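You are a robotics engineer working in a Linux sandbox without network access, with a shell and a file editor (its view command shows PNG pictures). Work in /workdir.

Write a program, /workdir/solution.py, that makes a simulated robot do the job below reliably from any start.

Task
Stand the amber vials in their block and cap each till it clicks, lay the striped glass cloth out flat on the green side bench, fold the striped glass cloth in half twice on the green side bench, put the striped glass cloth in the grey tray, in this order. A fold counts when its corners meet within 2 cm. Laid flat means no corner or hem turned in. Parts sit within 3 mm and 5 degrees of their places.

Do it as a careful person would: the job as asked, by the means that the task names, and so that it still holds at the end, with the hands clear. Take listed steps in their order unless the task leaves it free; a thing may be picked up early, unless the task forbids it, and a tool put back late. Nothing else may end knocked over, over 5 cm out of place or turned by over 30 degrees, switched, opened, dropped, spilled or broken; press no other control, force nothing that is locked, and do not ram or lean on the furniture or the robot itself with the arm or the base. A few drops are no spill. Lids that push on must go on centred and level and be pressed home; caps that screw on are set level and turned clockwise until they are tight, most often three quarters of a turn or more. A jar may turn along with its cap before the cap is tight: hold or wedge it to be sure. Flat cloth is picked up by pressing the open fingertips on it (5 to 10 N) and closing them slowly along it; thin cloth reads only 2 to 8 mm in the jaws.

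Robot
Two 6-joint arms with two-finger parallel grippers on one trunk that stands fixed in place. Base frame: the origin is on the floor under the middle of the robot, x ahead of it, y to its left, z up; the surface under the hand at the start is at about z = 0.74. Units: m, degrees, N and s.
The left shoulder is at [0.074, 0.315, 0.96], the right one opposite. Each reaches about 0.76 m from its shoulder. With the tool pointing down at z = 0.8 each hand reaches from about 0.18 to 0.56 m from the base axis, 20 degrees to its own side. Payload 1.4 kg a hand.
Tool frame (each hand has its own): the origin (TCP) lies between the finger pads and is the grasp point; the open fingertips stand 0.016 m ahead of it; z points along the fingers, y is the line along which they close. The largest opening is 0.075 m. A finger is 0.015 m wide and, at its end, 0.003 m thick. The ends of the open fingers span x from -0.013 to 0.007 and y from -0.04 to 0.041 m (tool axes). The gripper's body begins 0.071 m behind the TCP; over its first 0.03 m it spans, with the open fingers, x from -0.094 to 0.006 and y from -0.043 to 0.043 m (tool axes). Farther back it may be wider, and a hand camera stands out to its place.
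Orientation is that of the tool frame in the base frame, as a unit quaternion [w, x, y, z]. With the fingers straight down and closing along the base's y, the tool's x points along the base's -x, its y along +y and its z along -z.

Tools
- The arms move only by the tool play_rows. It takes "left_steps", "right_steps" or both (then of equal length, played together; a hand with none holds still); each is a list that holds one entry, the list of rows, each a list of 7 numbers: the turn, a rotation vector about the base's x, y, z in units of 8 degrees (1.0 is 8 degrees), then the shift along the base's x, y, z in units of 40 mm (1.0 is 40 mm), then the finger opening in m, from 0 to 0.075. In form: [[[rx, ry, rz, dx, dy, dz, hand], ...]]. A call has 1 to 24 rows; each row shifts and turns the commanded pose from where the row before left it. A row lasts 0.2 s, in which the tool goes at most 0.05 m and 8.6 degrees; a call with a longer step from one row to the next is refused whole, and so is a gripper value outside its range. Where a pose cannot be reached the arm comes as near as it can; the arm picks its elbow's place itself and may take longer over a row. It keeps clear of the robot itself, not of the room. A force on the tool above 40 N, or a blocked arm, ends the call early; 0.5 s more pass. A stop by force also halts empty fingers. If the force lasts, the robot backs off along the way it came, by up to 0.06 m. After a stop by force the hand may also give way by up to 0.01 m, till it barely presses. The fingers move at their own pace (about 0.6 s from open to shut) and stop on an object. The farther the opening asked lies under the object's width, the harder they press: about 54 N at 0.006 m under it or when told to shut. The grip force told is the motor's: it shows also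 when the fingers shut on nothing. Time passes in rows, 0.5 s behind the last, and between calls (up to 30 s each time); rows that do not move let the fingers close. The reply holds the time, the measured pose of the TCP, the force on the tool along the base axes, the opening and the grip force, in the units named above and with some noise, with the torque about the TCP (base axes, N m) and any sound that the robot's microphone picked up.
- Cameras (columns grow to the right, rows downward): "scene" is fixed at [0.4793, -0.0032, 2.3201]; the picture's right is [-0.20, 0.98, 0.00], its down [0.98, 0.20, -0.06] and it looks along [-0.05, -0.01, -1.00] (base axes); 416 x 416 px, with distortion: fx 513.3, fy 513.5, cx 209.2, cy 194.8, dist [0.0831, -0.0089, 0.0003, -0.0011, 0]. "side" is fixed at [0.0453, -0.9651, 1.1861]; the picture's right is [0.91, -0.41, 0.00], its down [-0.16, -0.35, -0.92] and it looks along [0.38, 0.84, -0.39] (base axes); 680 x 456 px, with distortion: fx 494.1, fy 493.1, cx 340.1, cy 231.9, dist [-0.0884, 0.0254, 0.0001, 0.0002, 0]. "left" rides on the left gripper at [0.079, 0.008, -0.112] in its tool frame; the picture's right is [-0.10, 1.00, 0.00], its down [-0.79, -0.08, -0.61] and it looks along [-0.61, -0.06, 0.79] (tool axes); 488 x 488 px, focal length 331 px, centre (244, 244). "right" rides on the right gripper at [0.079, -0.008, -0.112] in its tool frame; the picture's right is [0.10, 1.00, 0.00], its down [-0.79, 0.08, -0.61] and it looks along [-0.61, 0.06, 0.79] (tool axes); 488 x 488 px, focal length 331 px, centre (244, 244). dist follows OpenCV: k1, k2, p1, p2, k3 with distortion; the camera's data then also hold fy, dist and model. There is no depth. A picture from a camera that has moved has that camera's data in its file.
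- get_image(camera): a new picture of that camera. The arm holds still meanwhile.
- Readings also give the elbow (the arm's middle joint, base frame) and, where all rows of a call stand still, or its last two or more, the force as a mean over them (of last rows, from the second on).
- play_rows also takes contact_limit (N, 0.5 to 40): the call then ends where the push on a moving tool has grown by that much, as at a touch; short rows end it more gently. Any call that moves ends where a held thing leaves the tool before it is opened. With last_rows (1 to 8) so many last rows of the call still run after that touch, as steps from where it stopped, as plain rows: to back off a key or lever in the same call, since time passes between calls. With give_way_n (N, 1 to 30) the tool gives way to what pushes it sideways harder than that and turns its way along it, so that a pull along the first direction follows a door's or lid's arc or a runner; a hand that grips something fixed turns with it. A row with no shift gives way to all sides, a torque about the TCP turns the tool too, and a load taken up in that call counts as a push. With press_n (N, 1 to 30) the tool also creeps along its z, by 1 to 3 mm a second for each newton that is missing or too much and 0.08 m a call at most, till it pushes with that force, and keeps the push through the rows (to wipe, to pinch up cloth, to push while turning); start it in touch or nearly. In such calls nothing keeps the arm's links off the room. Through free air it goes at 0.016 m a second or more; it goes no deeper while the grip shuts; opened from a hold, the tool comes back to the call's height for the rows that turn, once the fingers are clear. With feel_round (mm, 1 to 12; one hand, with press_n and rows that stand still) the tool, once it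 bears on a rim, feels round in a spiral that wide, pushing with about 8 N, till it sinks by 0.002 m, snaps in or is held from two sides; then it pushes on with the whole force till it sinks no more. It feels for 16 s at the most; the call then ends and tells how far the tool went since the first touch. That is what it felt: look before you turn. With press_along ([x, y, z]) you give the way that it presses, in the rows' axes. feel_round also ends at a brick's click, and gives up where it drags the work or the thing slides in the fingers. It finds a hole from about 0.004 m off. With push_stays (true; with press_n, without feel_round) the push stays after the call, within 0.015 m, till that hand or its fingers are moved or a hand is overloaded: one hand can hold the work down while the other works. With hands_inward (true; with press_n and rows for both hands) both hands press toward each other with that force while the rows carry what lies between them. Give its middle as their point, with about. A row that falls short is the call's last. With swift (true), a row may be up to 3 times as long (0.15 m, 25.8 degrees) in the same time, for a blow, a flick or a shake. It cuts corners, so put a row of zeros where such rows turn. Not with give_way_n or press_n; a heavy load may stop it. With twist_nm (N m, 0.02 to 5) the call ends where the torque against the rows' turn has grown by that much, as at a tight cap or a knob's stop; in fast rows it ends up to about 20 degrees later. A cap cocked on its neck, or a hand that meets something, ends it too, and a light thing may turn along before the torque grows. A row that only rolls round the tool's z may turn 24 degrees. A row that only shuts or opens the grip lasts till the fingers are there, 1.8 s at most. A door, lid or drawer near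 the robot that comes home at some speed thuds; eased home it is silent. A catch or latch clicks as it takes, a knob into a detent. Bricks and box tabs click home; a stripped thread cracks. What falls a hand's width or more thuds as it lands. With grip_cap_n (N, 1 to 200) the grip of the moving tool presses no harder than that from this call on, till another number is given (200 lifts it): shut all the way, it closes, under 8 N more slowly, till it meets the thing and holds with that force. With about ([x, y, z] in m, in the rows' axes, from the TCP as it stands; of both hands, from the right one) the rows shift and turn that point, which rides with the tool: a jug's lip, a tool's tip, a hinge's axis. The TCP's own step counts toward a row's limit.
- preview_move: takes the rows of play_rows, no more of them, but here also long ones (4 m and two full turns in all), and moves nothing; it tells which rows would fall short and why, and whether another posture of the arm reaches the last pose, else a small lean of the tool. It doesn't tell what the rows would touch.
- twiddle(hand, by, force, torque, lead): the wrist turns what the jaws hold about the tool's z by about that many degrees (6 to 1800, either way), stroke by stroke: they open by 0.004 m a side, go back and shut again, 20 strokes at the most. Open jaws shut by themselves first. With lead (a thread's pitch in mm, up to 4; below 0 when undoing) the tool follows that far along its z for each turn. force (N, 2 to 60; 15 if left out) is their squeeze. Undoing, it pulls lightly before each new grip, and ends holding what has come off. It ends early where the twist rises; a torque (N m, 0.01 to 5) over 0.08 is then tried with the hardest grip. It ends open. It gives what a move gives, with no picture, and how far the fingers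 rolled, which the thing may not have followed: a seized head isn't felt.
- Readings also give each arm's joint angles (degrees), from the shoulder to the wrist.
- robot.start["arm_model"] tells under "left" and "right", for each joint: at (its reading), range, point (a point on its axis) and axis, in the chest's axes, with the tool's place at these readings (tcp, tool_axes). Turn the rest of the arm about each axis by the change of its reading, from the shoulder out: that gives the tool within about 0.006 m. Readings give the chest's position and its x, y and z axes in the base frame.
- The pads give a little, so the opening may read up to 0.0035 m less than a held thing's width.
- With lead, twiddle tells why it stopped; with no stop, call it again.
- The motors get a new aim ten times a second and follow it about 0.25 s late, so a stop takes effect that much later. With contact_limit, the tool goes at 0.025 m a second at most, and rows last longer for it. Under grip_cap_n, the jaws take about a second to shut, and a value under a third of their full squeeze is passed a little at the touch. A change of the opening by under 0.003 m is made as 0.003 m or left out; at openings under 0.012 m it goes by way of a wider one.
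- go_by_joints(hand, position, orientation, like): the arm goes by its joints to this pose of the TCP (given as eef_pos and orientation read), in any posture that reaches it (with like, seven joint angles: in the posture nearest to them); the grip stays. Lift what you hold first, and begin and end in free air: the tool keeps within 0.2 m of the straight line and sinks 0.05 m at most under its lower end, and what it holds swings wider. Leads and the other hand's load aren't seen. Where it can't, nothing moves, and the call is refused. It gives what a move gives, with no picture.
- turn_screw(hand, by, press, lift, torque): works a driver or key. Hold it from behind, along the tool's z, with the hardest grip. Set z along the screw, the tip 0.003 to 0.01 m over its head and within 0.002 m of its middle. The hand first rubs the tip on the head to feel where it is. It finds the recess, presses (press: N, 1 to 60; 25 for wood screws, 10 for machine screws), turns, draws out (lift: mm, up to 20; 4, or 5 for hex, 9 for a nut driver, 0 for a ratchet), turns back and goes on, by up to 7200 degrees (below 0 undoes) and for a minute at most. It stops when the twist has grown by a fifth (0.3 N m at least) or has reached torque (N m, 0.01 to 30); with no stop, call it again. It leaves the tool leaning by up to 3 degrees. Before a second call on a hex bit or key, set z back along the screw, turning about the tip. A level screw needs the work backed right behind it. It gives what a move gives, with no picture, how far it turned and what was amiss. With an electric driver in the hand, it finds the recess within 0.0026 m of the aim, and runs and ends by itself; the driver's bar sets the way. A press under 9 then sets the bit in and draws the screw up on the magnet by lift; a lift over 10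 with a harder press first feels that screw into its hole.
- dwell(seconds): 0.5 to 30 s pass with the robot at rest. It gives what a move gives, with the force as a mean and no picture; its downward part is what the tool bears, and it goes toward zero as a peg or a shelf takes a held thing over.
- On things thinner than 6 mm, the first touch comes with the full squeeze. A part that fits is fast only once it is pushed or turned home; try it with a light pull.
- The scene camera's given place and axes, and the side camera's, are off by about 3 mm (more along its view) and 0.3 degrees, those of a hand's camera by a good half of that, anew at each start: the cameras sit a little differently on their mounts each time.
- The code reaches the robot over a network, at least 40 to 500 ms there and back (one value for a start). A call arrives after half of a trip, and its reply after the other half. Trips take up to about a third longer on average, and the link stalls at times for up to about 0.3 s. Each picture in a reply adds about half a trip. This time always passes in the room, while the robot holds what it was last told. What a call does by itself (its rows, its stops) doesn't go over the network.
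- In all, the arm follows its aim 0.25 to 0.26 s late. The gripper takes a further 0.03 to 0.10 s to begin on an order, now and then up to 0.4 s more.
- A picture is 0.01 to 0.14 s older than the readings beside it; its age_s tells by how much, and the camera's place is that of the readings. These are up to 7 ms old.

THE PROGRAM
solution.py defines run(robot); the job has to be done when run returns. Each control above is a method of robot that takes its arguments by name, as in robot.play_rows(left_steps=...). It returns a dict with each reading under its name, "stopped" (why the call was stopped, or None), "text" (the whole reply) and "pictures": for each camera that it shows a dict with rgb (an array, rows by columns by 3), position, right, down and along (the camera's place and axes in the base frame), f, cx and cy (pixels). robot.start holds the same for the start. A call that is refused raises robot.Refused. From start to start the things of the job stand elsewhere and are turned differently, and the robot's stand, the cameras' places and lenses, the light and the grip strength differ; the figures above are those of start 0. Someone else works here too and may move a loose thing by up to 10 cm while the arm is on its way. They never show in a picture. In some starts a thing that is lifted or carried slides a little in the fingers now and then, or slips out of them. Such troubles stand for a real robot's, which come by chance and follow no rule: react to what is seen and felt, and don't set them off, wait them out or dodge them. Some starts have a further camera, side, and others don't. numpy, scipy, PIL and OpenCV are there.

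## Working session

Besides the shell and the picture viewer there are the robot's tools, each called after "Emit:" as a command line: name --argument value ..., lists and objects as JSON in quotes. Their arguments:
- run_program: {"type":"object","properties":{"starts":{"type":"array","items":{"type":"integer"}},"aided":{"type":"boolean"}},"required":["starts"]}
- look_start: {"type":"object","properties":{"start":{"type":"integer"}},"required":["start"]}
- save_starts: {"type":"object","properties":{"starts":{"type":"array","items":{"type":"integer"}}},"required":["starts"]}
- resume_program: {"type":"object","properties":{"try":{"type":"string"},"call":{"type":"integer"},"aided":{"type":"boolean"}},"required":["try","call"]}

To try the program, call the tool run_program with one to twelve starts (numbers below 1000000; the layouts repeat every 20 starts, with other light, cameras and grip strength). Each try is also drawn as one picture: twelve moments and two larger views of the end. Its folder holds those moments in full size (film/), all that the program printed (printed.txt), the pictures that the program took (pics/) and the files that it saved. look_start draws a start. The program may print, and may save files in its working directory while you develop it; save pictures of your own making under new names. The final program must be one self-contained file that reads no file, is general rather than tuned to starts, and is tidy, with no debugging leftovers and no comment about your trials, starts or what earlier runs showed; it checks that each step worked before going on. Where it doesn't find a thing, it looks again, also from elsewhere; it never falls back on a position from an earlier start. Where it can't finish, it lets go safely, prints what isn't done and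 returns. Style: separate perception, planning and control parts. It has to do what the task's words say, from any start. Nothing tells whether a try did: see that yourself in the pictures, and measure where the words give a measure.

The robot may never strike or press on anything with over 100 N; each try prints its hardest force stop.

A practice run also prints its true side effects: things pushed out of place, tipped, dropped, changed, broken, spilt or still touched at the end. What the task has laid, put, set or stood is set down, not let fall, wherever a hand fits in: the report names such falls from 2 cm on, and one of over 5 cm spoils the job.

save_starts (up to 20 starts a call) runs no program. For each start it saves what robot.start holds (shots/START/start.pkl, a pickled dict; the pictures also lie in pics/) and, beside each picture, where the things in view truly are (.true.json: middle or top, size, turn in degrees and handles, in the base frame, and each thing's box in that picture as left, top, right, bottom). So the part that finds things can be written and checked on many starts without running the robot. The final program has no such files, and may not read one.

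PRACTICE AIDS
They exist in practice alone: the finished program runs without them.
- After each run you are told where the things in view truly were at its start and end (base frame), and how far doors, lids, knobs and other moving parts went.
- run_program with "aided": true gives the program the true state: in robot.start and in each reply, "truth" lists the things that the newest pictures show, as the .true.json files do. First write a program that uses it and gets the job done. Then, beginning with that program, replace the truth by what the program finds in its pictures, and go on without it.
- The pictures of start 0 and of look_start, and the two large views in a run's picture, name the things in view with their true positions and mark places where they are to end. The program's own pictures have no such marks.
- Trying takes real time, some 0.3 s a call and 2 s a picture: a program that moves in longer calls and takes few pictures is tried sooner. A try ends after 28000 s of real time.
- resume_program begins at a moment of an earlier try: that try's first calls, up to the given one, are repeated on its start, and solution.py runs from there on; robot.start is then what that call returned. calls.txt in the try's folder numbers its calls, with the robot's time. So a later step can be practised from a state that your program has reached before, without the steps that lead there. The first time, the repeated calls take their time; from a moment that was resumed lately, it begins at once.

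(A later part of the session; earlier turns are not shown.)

```bash
cd /workdir; cat dev/t_x.py; python3 dev/t_x.py 026 2>&1 | cut -c1-260 | head -40; cat dev/rp.py; cat dev/t_hist.py
```

```text
import pickle,glob,numpy as np
for d in sorted(glob.glob('/workdir/runs/026_start*')):
    L=pickle.load(open(d+'/log.pkl','rb'))
    for n,(c,k,r) in enumerate(L):
        s=r.get('stopped') or ''
        if 'held thing' in s:
            h='left' if 'left hand' in s else 'right'; p=[q for q in L[:n] if h+'_opening' in q[2]][-1][2]; nx=[q for q in L[n+1:n+5] if h+'_opening' in q[2]]
            print(d[-12:],n,h[0],s[11:18],'op',p[h+'_opening'],'->',r[h+'_opening'],[q[2][h+'_opening'] for q in nx][:2],'z %.3f'%r[h+'_eef_pos'][2],'cmd',k[h+'_steps'][0][0][6],k[h+'_steps'][0][-1][6])
        for a in r:
            if 'out of reach' in a:
                h=a.split()[0]; print(d[-12:],n,'REACH',h[0],r[a][8:60],r[h+'_eef_pos'],r[h+'_joint angles'])
026_start208 75 REACH r ow 2: the arm would meet the robot's body; short by  [0.2796, -0.2038, 0.7616] [22.1, 14.8, 0.0, 145.3, 6.6, 86.4, -4.8]
026_start208 322 r row 6 ( op 0.0609 -> 0.0218 [0.0187, 0.0065] z 0.767 cmd 0.055111 0.0
026_start216 237 r row 9 ( op 0.0747 -> 0.012 [0.012, 0.0054] z 0.758 cmd 0.068182 0.0
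026_start216 282 r row 7 ( op 0.0744 -> 0.0267 [0.0267, 0.0126] z 0.756 cmd 0.068182 0.0
026_start218 131 r row 13  op 0.0021 -> 0.0 [0.0, 0.0] z 1.113 cmd 0.0 0.0
026_start218 355 l row 3 ( op 0.0507 -> 0.0299 [0.0299, 0.013] z 0.759 cmd 0.04375 0.0
026_start218 441 r row 3 ( op 0.0 -> 0.0 [0.0, 0.0] z 0.777 cmd 0.0 0.0
026_start218 687 r row 5 ( op 0.0447 -> 0.0081 [0.0081, 0.0031] z 0.759 cmd 0.03825 0.0
026_start230 56 l row 7 ( op 0.0502 -> 0.0053 [0.0069, 0.002] z 0.757 cmd 0.04375 0.0
026_start230 400 REACH l ow 9: joint 4 at its end (1 is at the shoulder); sho [0.2969, 0.2297, 1.0406] [16.4, 2.8, 0.0, 87.3, 87.1, 93.9, 15.8]
026_start238 132 r row 3 ( op 0.0014 -> 0.0003 [0.0003, 0.0003] z 0.777 cmd 0.0 0.0
026_start238 384 r row 5 ( op 0.0497 -> 0.0189 [0.0189, 0.0032] z 0.763 cmd 0.04375 0.0
026_start238 541 r row 8 ( op 0.0623 -> 0.0066 [0.0066, 0.0028] z 0.760 cmd 0.055111 0.0
026_start248 95 REACH r ow 2: the arm would meet the robot's body; short by  [0.3041, -0.0189, 0.7659] [48.4, 30.5, 0.0, 118.8, 12.5, 97.6, 36.8]
026_start248 129 l row 13  op 0.0137 -> 0.0 [0.0, 0.0] z 1.118 cmd 0.0 0.0
026_start248 151 REACH l row 12: the arm would meet the robot's body; short b [0.2183, 0.0959, 0.8237] [54.7, 17.7, 0.0, 122.1, 40.9, 92.0, -7.0]
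026_start248 168 REACH l ow 3: the arm would meet the robot's body; short by  [0.2289, 0.0957, 0.7594] [42.1, 21.9, 0.0, 135.7, 22.8, 92.0, 85.7]
026_start248 192 REACH l ow 1: the arm would meet the robot's body; short by  [0.2042, 0.1843, 0.7558] [32.0, 18.4, 0.0, 144.4, 20.1, 90.8, 32.7]
026_start248 246 REACH l ow 3: the arm would meet the robot's body; short by  [0.229, 0.0806, 0.7583] [52.4, 30.8, 0.0, 121.4, 28.2, 91.9, 7.6]
026_start248 265 REACH l ow 3: the arm would meet the robot's body; short by  [0.2238, 0.09, 0.7579] [49.3, 28.3, 0.0, 125.6, 26.2, 91.8, 23.8]
026_start248 289 REACH l ow 1: the arm would meet the robot's body; short by  [0.2053, 0.1968, 0.7557] [28.6, 18.5, 0.0, 144.9, 20.5, 90.2, 29.4]
026_start248 294 r row 11  op 0.0118 -> 0.0 [0.0, 0.0] z 1.028 cmd 0.0 0.0
026_start248 441 l row 6 ( op 0.0479 -> 0.0107 [0.0126, 0.0105] z 0.759 cmd 0.04375 0.0
026_start248 632 r row 6 ( op 0.0745 -> 0.0328 [0.0328, 0.0092] z 0.768 cmd 0.068182 0.0
026_start250 161 l row 2 ( op 0.0481 -> 0.0509 [0.0481, 0.0481] z 0.758 cmd 0.05 0.05
026_start250 206 r row 6 ( op 0.0603 -> 0.0194 [0.0194, 0.0106] z 0.764 cmd 0.055111 0.0
026_start250 265 r row 8 ( op 0.0749 -> 0.0212 [0.0214, 0.0047] z 0.764 cmd 0.068182 0.0
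026_start250 322 r row 9 ( op 0.0747 -> 0.0126 [0.0124, 0.011] z 0.764 cmd 0.068182 0.0
026_start258 154 r row 6 ( op 0.0494 -> 0.0114 [0.0114, 0.0114] z 0.758 cmd 0.04375 0.0
026_start258 180 r row 6 ( op 0.0612 -> 0.0201 [0.0201, 0.0042] z 0.760 cmd 0.055111 0.0
026_start258 235 r row 5 ( op 0.0623 -> 0.0262 [0.0262, 0.0118] z 0.760 cmd 0.055111 0.0
026_start268 199 r row 7 ( op 0.0498 -> 0.0066 [0.0066, 0.0066] z 0.762 cmd 0.04375 0.0
026_start268 225 r row 7 ( op 0.0744 -> 0.0258 [0.0258, 0.0039] z 0.768 cmd 0.068182 0.0
026_start268 457 REACH l row 13: joint 4 at its end (1 is at the shoulder); s [0.2861, 0.1309, 1.0345] [34.7, 9.5, 0.0, 81.1, 87.1, 94.6, 32.9]
026_start270 55 l row 7 ( op 0.05 -> 0.0037 [0.007, 0.0025] z 0.757 cmd 0.04375 0.0
026_start270 249 l row 7 ( op 0.0498 -> 0.0067 [0.0067, 0.0067] z 0.758 cmd 0.04375 0.0
026_start278 176 l row 7 ( op 0.0497 -> 0.0066 [0.0066, 0.0066] z 0.761 cmd 0.04375 0.0
026_start278 309 r row 6 ( op 0.0616 -> 0.0199 [0.0199, 0.0042] z 0.761 cmd 0.055111 0.0
# replay helpers: W,R = replayed(rundir) gives a calibrated Workplace; R.view(n) gives the picture of call n
exec(open('/workdir/dev/lib.py').read())
for _f in sorted(glob.glob('/workdir/src/[a-e]_*.py')): exec(compile(open(_f).read(),_f,'exec'))
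import time
QUIET=[not os.environ.get("V")]
def note(*a):
    if not QUIET[0]: print(*a)
def dbg(*a,**k): pass
def truth_near(p): return ''
class Fake:
    class Refused(Exception): pass
    def __init__(s,d):
        s.d=d; s.L,P=loadpics(d); s.n=0; s.last={}; s.truths={}
        for i,c,p,last,t in P: s.L[i][2]['pictures'][c]=p; s.last[i]=last; s.truths[i]=t
        s.start=s.L[0][2]
    def __getattr__(s,name):
        def f(**k):
            if name=='go_by_joints' and s.L[s.n+1][0]!=name: return s.L[s.n][2]
            s.n+=1; assert s.L[s.n][0]==name,(s.n,name,s.L[s.n][0]); return s.L[s.n][2]
        return f
    def view(s,n,models,**o):
        (c,p),=s.L[n][2]['pictures'].items()
        return HandView(p,models[c],s.last[n][c+'_opening'],**o) if c in HANDS else View(p)
    def views(s,models,cams=HANDS,first=1,**o):
        for n in range(first,len(s.L)):
            if s.L[n][0]=='get_image' and s.L[n][1]['camera'] in cams: yield n,s.view(n,models,**o)
def replayed(d,fresh=False):
    R=Fake(d); f=d+'/W.pkl'
    W=Workplace(R)
    if os.path.exists(f) and not fresh:
        W.arms.robot=None; st=pickle.load(open(f,'rb')); W.__dict__.update(st); W.arms.robot=R
    else:
        W.calibrate(); W.arms.robot=None; pickle.dump(W.__dict__,open(f,'wb')); W.arms.robot=R
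    return W,R
def dots(im,px,col,r=1):
    for q in px: cv2.circle(im,tuple(int(round(a)) for a in np.clip(q,-99,1999)),r,col,-1)
import re,sys,glob,numpy as np
for d in sorted(glob.glob('/workdir/runs/%s_start*'%sys.argv[1])):
    L=open(d+'/note.txt',errors='ignore').read().split('\n'); out=[]; n=0; on=False
    for l in L:
        if l.startswith('T look'): n=l.split()[3]
        if l.startswith('VIALS'): out.append('[V %d]'%float(l.split()[-1]))
        if l.startswith('Q '): a=float(l.split()[1]); out.append('%d%s'%(a*100,'F' if 'flat' in l else '')+('#'+n if len(sys.argv)>2 else ''))
        elif l.startswith('V '): v=eval(l.split(' ',2)[2]); out.append(l.split()[1][0]+{1:'<',-1:'>',0:''}[v['side']])
        elif l.startswith('FOLD'): out.append('FOLD'+l.split()[1])
        elif l.startswith('STOW'): out.append('STOW')
        elif l.startswith('TROUBLE'): out.append('!'+('catch' if 'catch' in l else 'slip' if 'slip' in l or 'held thing' in l else 'reach' if 'reach' in l else 'nf' if 'not found' in l else l[8:40]))
    print(d[-3:],' '.join(out)[:900])
```

```bash
cd /workdir; cat > dev/t_trunk.py <<'E'
import pickle,glob,numpy as np
from scipy.spatial.transform import Rotation
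ok=[];bad=[]
for d in sorted(glob.glob('/workdir/runs/02[0236]_start*')):
    try: L=pickle.load(open(d+'/log.pkl','rb'))
    except Exception: continue
    for n,(c,k,r) in enumerate(L):
        for h in ('left','right'):
            if h+'_steps' not in k: continue
            p=np.array(r[h+'_eef_pos']); R=Rotation.from_quat(np.roll(r[h+'_orientation'],-1)).as_matrix(); w=p-.245*R[:,2]; J=r[h+'_joint angles']
            row=(np.hypot(w[0],max(abs(w[1])-.08,0)),w[0],abs(w[1]),w[2],p[2],J[0],J[1],J[3])
            why=[r[a] for a in r if 'out of reach' in a and a.startswith(h)]
            if why and 'body' in why[0]: bad.append(row)
            elif not why: ok.append(row)
ok=np.array(ok); bad=np.array(bad); np.set_printoptions(precision=3,suppress=True,linewidth=150)
print(bad[(bad[:,7]<143)])
for lo,hi in ((.7,.9),(.9,.96),(.96,1.0),(1.0,1.04),(1.04,1.08),(1.08,1.15),(1.15,1.25),(1.25,2)):
    s=ok[(ok[:,3]>=lo)&(ok[:,3]<hi)]; s=s[np.argsort(s[:,0])]; print(lo,hi,len(s),[(round(a[0],3),round(a[2],2)) for a in s[:8].tolist()])
E
python3 dev/t_trunk.py
```

```text
[[  0.229   0.189   0.21    1.124   0.879  48.3   -17.3   142.7  ]
 [  0.242   0.242   0.081   1.005   0.761  47.9    30.5   120.   ]
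 [  0.213   0.213   0.025   1.021   0.788  56.8    35.7   102.7  ]
 [  0.205   0.205   0.047   0.98    0.764  57.6    40.9   101.3  ]
 [  0.129   0.129   0.041   1.018   0.858  57.7     8.8   132.7  ]
 [  0.128   0.128   0.042   1.02    0.86   57.6     8.3   132.7  ]
 [  0.245   0.245   0.078   1.005   0.761  45.     30.2   120.1  ]
 [  0.23    0.23    0.054   0.997   0.766  48.4    30.5   118.8  ]
 [  0.213   0.213   0.088   1.069   0.824  54.7    17.7   122.1  ]
 [  0.224   0.224   0.088   1.004   0.759  42.1    21.9   135.7  ]
 [  0.224   0.224   0.074   1.003   0.758  52.4    30.8   121.4  ]
 [  0.219   0.219   0.085   1.003   0.758  49.3    28.3   125.6  ]]
0.7 0.9 13 [(0.411, 0.29), (0.475, 0.39), (0.516, 0.45), (0.522, 0.41), (0.524, 0.42), (0.526, 0.41), (0.526, 0.42), (0.535, 0.32)]
0.9 0.96 557 [(0.176, 0.1), (0.177, 0.1), (0.177, 0.1), (0.177, 0.1), (0.189, 0.18), (0.195, 0.16), (0.195, 0.16), (0.212, 0.17)]
0.96 1.0 4999 [(0.184, 0.1), (0.194, 0.16), (0.194, 0.16), (0.199, 0.14), (0.199, 0.14), (0.2, 0.14), (0.2, 0.14), (0.202, 0.13)]
1.0 1.04 9816 [(0.203, 0.14), (0.205, 0.1), (0.205, 0.1), (0.206, 0.05), (0.211, 0.13), (0.217, 0.09), (0.218, 0.08), (0.219, 0.08)]
1.04 1.08 3619 [(0.214, 0.14), (0.214, 0.02), (0.216, 0.09), (0.216, 0.15), (0.216, 0.15), (0.221, 0.14), (0.223, 0.07), (0.223, 0.09)]
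1.08 1.15 960 [(0.206, 0.05), (0.213, 0.07), (0.222, 0.09), (0.232, 0.09), (0.242, 0.06), (0.247, 0.15), (0.247, 0.15), (0.25, 0.09)]
1.15 1.25 4373 [(0.249, 0.26), (0.252, 0.26), (0.252, 0.26), (0.252, 0.26), (0.255, 0.26), (0.259, 0.11), (0.259, 0.11), (0.259, 0.11)]
1.25 2 9731 [(0.078, 0.01), (0.081, 0.01), (0.082, 0.01), (0.082, 0.0), (0.083, 0.0), (0.084, 0.0), (0.084, 0.04), (0.085, 0.04)]
```

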